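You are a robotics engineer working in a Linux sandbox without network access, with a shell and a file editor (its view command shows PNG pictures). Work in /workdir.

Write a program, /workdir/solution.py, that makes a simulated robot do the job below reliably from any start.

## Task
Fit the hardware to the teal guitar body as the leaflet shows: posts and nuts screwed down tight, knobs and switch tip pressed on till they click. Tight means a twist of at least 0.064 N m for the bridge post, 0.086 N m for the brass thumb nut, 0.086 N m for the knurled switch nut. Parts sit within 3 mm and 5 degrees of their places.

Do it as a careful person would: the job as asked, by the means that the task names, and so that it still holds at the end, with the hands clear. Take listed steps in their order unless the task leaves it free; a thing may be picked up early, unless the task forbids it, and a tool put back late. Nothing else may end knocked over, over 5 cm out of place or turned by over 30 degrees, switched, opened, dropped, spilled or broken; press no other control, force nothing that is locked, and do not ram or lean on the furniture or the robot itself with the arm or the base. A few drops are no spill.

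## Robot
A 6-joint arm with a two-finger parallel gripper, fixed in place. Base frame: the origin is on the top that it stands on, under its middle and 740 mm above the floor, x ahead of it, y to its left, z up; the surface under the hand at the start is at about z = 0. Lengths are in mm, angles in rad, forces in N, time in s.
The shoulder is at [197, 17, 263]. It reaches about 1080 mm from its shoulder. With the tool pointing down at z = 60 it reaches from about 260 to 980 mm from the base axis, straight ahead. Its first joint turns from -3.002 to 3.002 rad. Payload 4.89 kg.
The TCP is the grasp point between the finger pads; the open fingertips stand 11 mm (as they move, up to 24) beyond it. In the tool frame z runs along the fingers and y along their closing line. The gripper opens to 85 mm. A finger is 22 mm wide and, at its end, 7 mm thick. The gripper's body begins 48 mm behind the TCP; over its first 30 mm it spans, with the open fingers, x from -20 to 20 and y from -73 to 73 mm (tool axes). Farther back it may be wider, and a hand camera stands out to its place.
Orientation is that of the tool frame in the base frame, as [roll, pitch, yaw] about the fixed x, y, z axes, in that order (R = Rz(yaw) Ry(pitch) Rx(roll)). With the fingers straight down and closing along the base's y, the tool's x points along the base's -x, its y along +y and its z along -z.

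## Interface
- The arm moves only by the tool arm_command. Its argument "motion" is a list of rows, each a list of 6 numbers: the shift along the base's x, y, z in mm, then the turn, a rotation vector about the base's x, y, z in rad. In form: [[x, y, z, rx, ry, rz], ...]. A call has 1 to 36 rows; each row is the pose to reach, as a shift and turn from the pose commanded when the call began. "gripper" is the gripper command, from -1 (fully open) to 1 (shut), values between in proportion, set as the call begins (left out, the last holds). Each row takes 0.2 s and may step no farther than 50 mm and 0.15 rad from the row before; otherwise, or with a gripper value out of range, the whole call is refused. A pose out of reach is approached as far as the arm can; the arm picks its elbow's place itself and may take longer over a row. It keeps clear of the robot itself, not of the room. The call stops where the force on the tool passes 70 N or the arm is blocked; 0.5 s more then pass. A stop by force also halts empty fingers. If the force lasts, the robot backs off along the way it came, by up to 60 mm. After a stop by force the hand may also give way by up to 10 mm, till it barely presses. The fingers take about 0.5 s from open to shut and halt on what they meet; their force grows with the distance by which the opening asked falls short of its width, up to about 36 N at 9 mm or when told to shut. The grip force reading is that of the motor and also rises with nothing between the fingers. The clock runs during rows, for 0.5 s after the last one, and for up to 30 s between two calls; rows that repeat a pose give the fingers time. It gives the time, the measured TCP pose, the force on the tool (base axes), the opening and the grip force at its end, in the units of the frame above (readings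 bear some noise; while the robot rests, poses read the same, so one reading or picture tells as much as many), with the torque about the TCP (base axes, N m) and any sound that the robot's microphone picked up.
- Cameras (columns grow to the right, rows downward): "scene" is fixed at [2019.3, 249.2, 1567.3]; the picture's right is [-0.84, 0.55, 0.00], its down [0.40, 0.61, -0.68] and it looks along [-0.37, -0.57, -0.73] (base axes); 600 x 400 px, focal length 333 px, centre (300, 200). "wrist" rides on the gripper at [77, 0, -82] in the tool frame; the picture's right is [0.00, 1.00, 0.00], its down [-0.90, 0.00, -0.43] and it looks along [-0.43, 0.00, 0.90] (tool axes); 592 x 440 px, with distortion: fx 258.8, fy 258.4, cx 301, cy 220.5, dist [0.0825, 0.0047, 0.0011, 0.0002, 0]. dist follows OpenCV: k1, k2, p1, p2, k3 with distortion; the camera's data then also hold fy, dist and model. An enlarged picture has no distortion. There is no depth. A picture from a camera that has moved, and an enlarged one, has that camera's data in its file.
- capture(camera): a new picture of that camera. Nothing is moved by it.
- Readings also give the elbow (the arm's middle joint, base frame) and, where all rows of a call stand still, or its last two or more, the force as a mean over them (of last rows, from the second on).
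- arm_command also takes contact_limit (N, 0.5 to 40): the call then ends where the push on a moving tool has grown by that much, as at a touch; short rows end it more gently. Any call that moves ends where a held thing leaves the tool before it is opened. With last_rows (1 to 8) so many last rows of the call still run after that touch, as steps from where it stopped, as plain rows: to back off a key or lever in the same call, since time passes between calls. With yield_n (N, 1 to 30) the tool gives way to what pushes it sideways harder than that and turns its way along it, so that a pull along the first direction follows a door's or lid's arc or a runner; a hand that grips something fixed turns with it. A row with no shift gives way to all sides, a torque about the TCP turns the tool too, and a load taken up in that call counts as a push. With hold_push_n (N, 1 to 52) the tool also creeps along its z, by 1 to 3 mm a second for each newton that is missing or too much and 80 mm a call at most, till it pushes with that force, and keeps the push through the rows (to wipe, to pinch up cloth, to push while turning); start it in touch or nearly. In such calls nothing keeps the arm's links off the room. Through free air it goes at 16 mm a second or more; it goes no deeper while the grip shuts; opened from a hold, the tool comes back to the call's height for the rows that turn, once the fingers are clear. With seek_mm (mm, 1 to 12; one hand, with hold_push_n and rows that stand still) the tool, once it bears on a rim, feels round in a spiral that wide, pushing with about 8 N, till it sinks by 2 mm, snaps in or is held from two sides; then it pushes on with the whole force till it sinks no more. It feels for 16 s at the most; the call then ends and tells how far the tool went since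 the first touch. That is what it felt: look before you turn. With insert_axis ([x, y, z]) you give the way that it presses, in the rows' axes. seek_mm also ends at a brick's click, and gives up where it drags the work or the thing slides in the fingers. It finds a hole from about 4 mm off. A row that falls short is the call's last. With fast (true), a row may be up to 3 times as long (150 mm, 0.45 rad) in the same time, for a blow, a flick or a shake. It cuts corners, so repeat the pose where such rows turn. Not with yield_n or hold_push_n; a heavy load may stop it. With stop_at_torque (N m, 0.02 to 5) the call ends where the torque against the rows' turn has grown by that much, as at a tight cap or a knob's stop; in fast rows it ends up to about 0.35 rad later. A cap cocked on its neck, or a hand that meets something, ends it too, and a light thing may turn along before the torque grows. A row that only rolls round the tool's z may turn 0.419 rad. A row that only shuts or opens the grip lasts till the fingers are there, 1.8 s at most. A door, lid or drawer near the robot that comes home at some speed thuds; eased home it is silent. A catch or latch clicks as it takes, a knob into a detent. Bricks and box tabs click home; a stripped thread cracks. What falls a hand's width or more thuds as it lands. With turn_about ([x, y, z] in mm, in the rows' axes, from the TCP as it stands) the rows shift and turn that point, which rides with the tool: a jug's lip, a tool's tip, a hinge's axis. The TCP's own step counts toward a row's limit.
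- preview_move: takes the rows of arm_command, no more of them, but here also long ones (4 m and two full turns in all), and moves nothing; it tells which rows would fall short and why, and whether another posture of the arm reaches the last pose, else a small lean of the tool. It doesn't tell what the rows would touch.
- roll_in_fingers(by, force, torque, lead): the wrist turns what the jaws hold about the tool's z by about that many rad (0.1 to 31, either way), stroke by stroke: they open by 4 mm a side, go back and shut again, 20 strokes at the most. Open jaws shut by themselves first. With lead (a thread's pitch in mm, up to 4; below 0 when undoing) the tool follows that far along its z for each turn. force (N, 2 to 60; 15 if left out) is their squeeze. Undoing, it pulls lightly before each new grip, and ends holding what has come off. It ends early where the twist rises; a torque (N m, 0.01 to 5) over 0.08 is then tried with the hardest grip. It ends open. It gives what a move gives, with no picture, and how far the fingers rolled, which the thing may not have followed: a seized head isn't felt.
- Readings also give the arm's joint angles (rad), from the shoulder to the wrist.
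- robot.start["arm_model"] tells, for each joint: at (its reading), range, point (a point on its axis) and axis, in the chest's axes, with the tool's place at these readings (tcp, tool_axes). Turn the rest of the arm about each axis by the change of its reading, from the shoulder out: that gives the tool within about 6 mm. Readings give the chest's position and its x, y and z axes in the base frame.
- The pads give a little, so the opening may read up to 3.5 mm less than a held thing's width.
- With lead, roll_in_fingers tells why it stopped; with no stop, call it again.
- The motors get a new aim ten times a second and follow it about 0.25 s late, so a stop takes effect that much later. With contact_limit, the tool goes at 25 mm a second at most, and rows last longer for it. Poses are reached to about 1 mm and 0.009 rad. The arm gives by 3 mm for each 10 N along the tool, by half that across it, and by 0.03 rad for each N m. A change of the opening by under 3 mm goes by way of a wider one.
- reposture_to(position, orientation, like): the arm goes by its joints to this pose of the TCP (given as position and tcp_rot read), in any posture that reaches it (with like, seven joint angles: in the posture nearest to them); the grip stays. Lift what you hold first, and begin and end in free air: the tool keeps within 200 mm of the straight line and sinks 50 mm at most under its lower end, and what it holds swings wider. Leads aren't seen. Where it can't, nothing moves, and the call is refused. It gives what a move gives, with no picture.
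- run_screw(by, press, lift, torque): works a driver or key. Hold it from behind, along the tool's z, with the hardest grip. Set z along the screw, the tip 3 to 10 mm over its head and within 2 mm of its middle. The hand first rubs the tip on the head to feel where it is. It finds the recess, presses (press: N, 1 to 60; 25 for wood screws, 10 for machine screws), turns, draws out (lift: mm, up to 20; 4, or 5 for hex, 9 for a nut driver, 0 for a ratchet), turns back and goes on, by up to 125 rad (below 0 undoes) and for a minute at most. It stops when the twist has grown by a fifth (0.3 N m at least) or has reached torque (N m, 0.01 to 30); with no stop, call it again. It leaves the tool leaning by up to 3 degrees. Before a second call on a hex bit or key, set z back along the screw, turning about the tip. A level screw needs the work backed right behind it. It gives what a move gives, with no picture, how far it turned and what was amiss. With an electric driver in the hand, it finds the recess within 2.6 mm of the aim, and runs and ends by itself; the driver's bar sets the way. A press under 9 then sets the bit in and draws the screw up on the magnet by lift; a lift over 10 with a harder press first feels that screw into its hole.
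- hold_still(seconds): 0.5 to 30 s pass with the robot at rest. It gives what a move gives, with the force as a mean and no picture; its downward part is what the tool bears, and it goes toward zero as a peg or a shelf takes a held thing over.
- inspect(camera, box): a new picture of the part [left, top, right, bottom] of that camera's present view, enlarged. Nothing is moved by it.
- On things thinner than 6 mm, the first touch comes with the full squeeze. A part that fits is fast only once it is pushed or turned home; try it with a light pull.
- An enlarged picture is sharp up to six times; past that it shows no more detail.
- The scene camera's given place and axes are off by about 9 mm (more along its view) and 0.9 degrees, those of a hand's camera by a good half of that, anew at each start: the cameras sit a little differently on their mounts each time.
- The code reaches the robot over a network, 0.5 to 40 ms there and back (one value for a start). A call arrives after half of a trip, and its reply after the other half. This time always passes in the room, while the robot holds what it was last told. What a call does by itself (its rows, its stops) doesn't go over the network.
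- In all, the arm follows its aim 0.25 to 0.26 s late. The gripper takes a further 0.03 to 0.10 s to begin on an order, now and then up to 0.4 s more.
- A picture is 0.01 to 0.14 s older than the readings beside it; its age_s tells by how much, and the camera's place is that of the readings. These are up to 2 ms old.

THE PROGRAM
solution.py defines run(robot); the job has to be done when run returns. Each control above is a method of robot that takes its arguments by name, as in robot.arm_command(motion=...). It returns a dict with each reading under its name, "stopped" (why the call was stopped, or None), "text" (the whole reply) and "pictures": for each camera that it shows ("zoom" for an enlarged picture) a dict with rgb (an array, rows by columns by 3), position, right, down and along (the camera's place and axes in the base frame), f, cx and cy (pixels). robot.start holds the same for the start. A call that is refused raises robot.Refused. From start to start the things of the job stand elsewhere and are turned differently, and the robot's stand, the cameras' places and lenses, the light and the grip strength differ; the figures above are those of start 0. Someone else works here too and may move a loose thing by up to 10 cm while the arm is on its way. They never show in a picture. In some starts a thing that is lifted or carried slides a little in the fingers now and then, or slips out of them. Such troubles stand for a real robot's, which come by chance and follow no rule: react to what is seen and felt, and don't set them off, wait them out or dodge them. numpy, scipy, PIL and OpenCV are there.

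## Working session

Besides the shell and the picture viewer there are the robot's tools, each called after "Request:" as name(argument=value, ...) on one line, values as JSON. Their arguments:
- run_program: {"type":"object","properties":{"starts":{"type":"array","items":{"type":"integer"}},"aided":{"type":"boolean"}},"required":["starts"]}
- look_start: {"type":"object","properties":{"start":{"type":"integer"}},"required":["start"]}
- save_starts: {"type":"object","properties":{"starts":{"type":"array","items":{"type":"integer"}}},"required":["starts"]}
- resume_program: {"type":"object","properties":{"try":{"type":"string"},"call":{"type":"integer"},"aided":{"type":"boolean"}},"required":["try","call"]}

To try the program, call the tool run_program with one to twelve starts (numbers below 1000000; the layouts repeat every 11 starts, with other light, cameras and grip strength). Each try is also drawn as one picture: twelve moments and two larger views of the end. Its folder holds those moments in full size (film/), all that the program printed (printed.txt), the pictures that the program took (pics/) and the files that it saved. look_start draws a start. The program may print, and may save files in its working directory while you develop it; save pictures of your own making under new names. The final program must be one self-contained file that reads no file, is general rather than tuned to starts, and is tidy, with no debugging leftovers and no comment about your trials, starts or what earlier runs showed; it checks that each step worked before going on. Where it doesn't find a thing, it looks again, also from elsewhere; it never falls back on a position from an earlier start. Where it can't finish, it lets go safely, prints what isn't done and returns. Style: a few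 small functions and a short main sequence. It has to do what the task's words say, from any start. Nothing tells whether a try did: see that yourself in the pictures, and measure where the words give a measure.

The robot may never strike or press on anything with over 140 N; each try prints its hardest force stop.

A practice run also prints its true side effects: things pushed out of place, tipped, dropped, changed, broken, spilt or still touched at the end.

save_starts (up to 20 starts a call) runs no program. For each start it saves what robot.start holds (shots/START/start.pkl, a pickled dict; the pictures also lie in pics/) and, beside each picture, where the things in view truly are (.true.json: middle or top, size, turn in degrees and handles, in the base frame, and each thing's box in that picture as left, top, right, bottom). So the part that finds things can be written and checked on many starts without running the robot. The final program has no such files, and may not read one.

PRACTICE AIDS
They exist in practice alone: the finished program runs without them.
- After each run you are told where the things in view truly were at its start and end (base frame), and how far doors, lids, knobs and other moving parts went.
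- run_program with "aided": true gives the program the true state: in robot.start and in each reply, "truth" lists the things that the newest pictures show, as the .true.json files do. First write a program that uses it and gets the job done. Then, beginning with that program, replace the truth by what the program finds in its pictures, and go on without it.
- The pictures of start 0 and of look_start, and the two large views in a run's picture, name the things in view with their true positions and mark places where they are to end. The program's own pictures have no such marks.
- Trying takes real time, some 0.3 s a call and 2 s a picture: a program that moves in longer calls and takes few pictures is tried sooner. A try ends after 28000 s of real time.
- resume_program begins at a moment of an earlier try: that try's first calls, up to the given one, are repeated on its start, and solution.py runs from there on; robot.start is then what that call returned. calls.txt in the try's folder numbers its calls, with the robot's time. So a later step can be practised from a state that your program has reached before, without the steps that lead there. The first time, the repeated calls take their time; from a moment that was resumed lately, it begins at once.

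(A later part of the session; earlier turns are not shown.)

View /workdir/v/a.png

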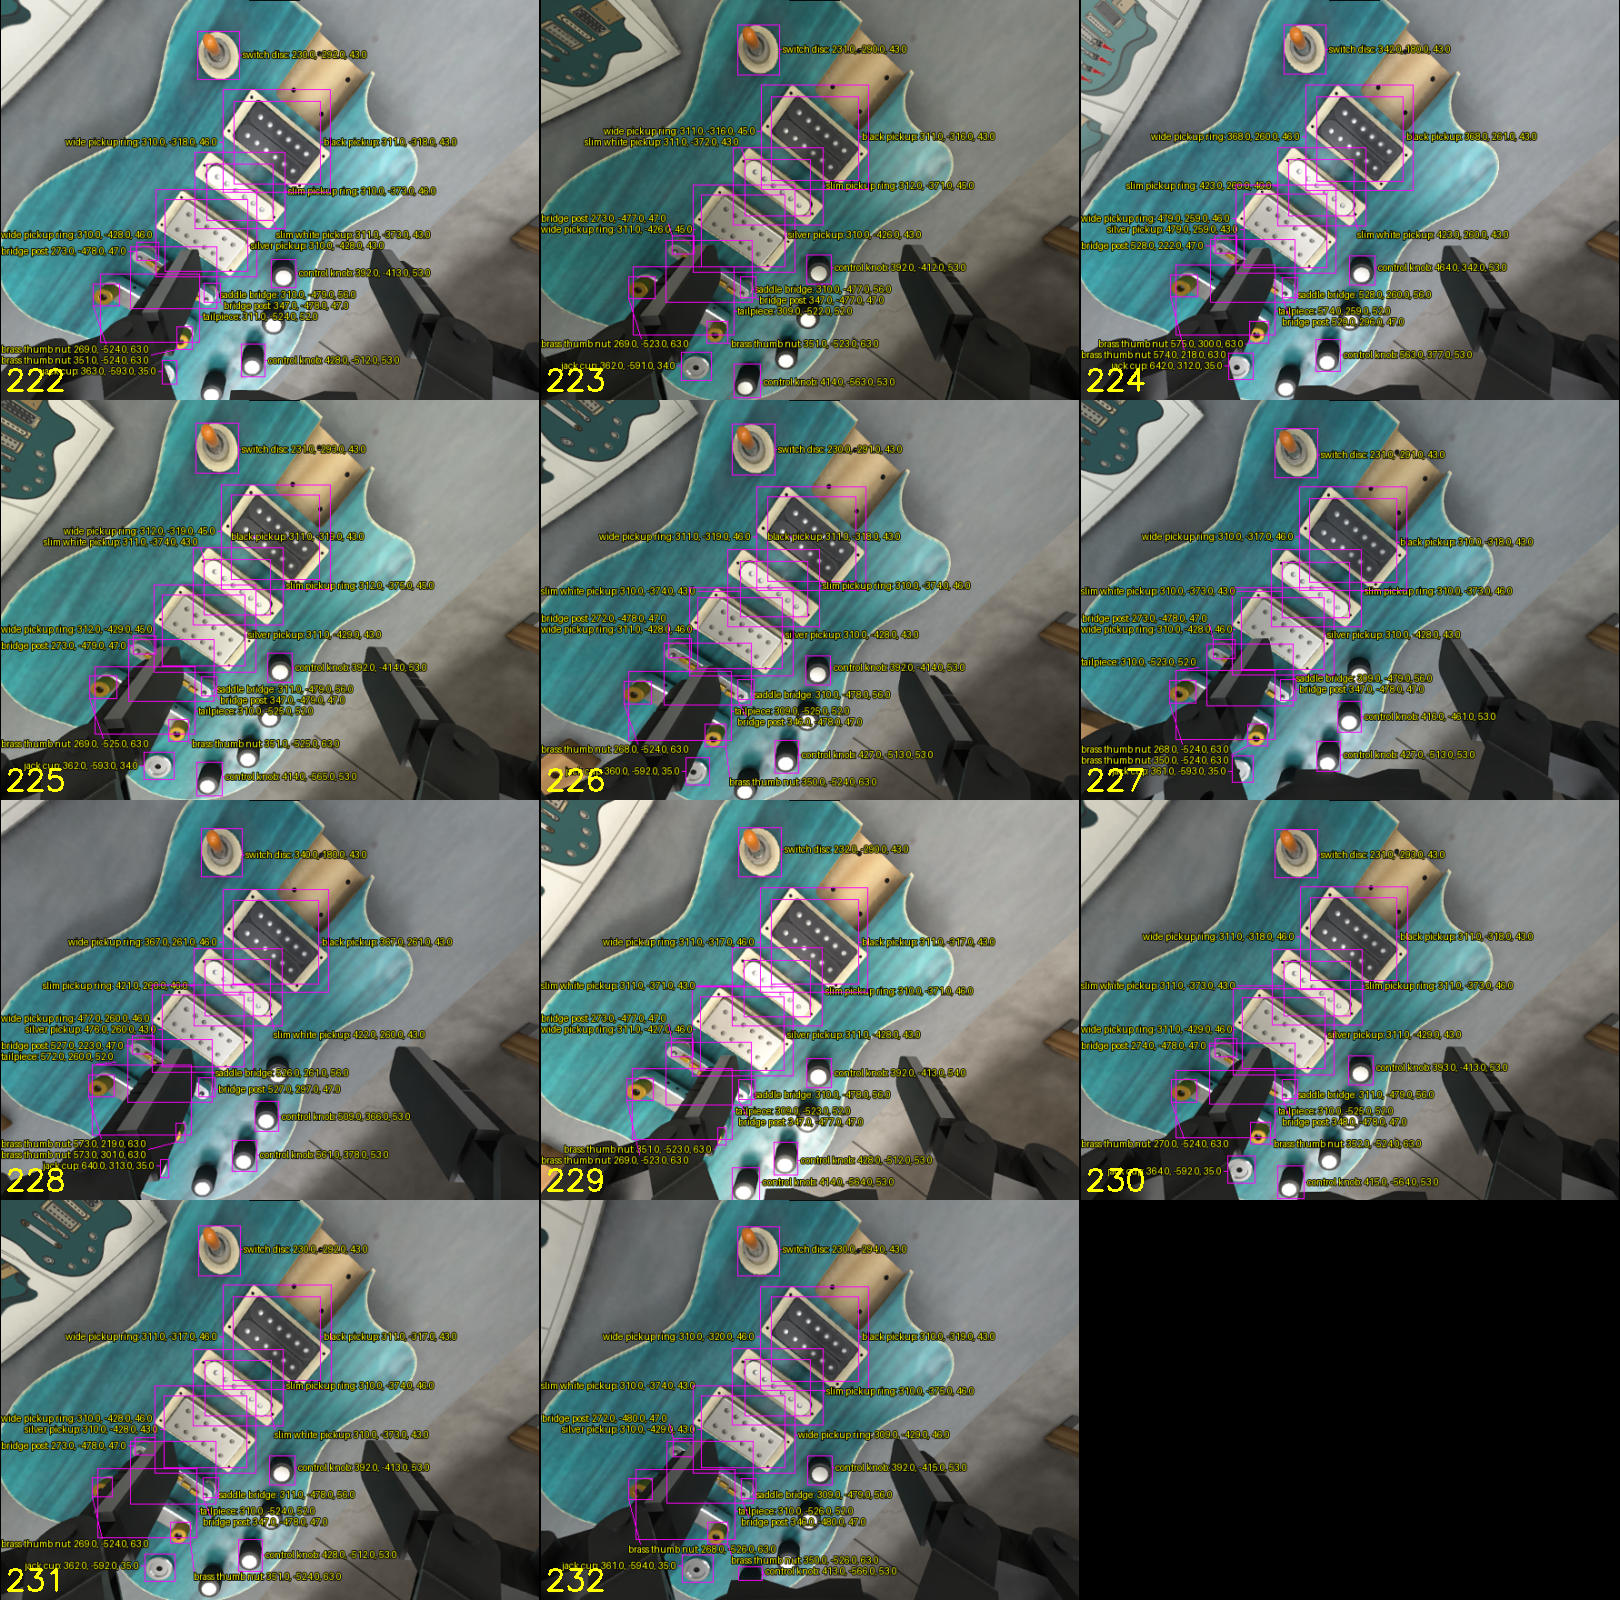

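View /workdir/v/b.png

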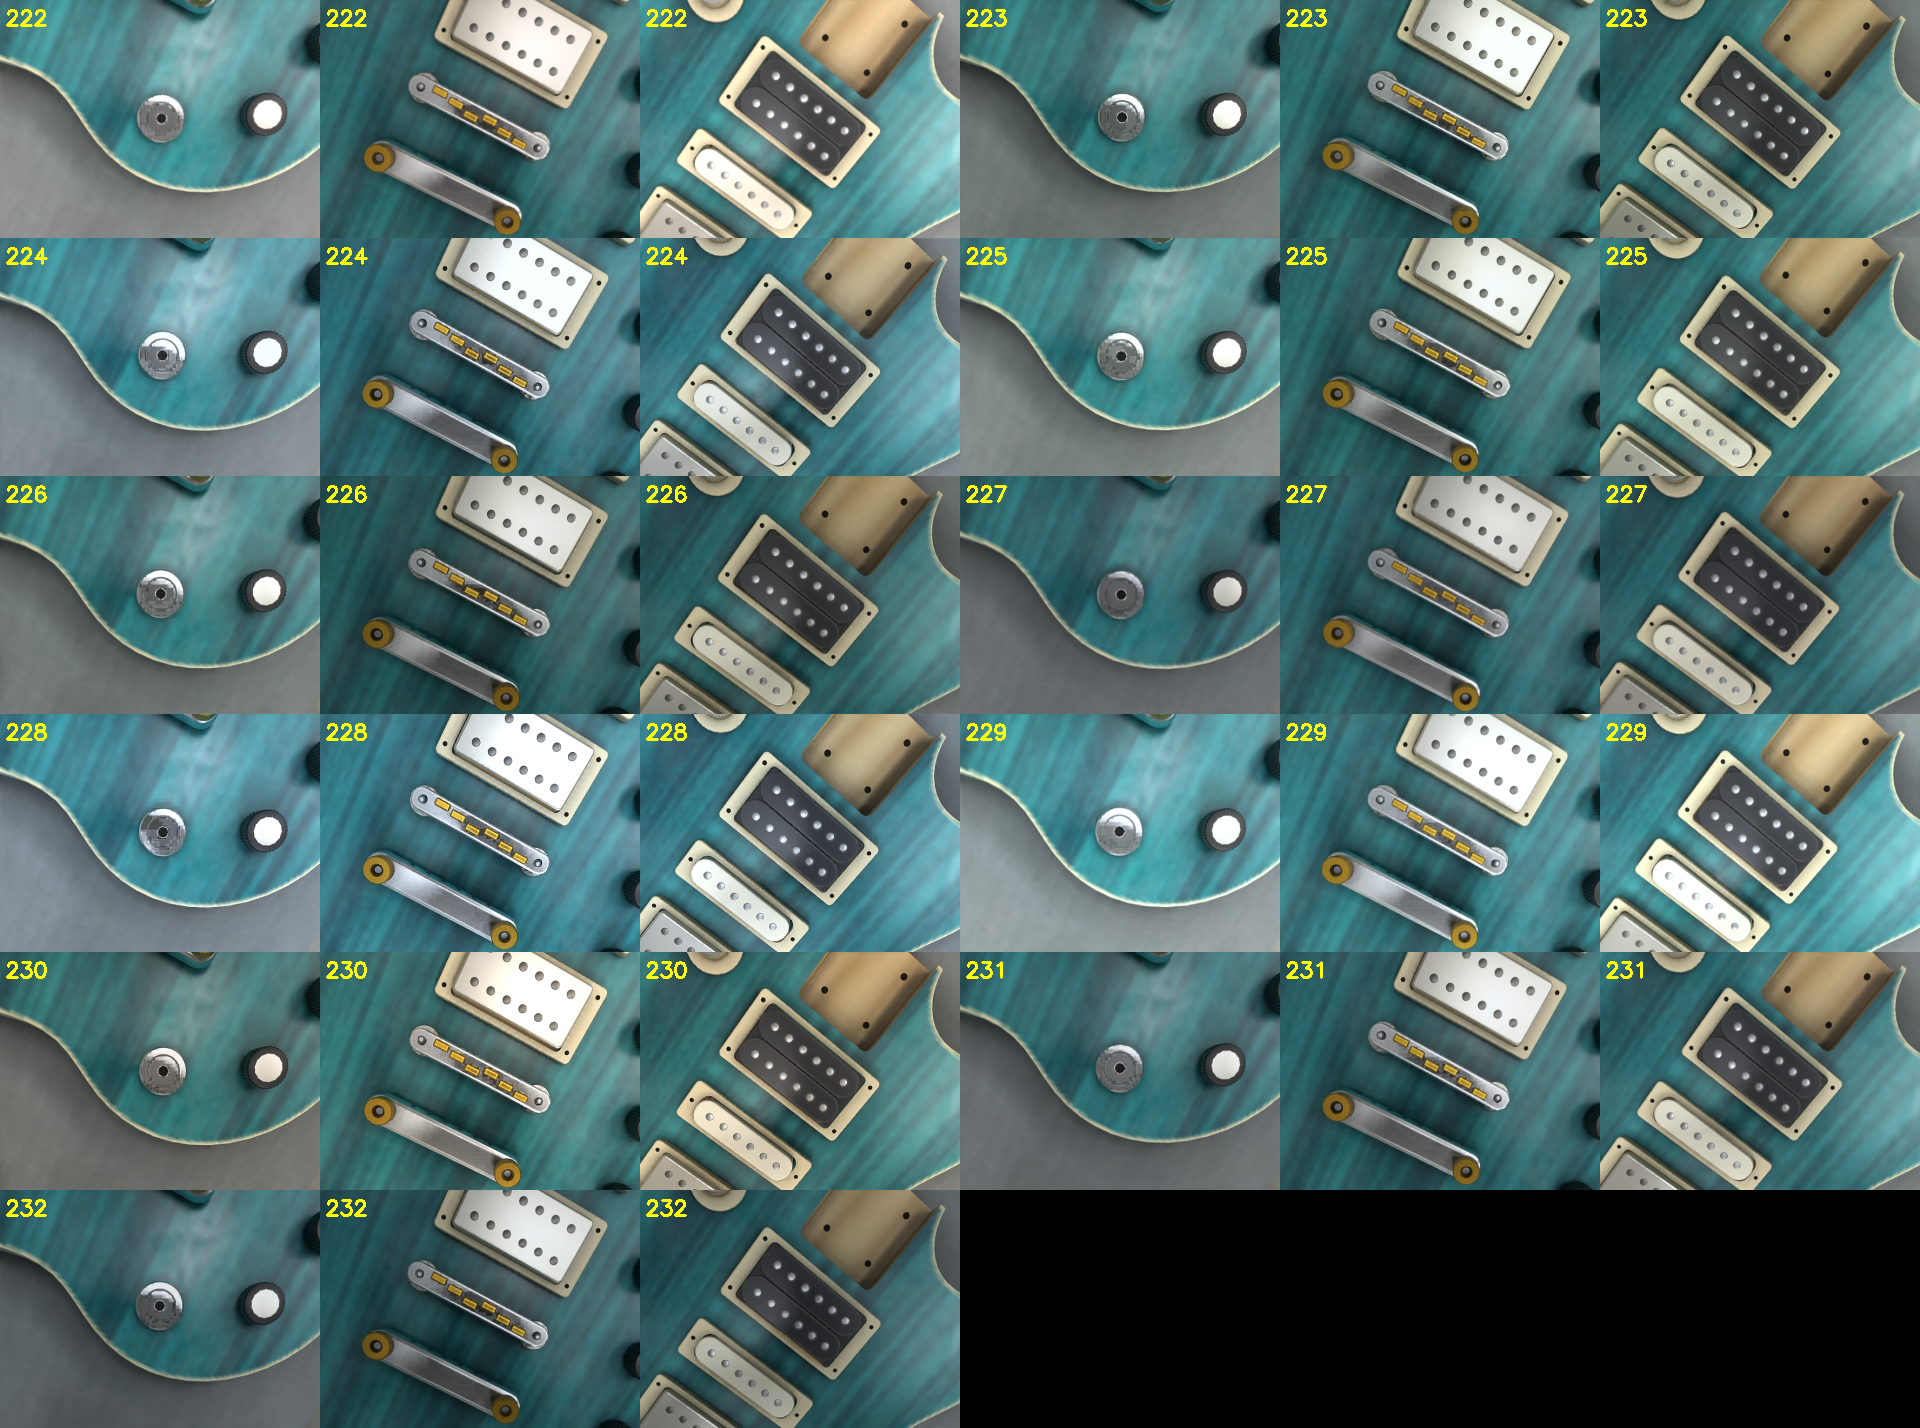

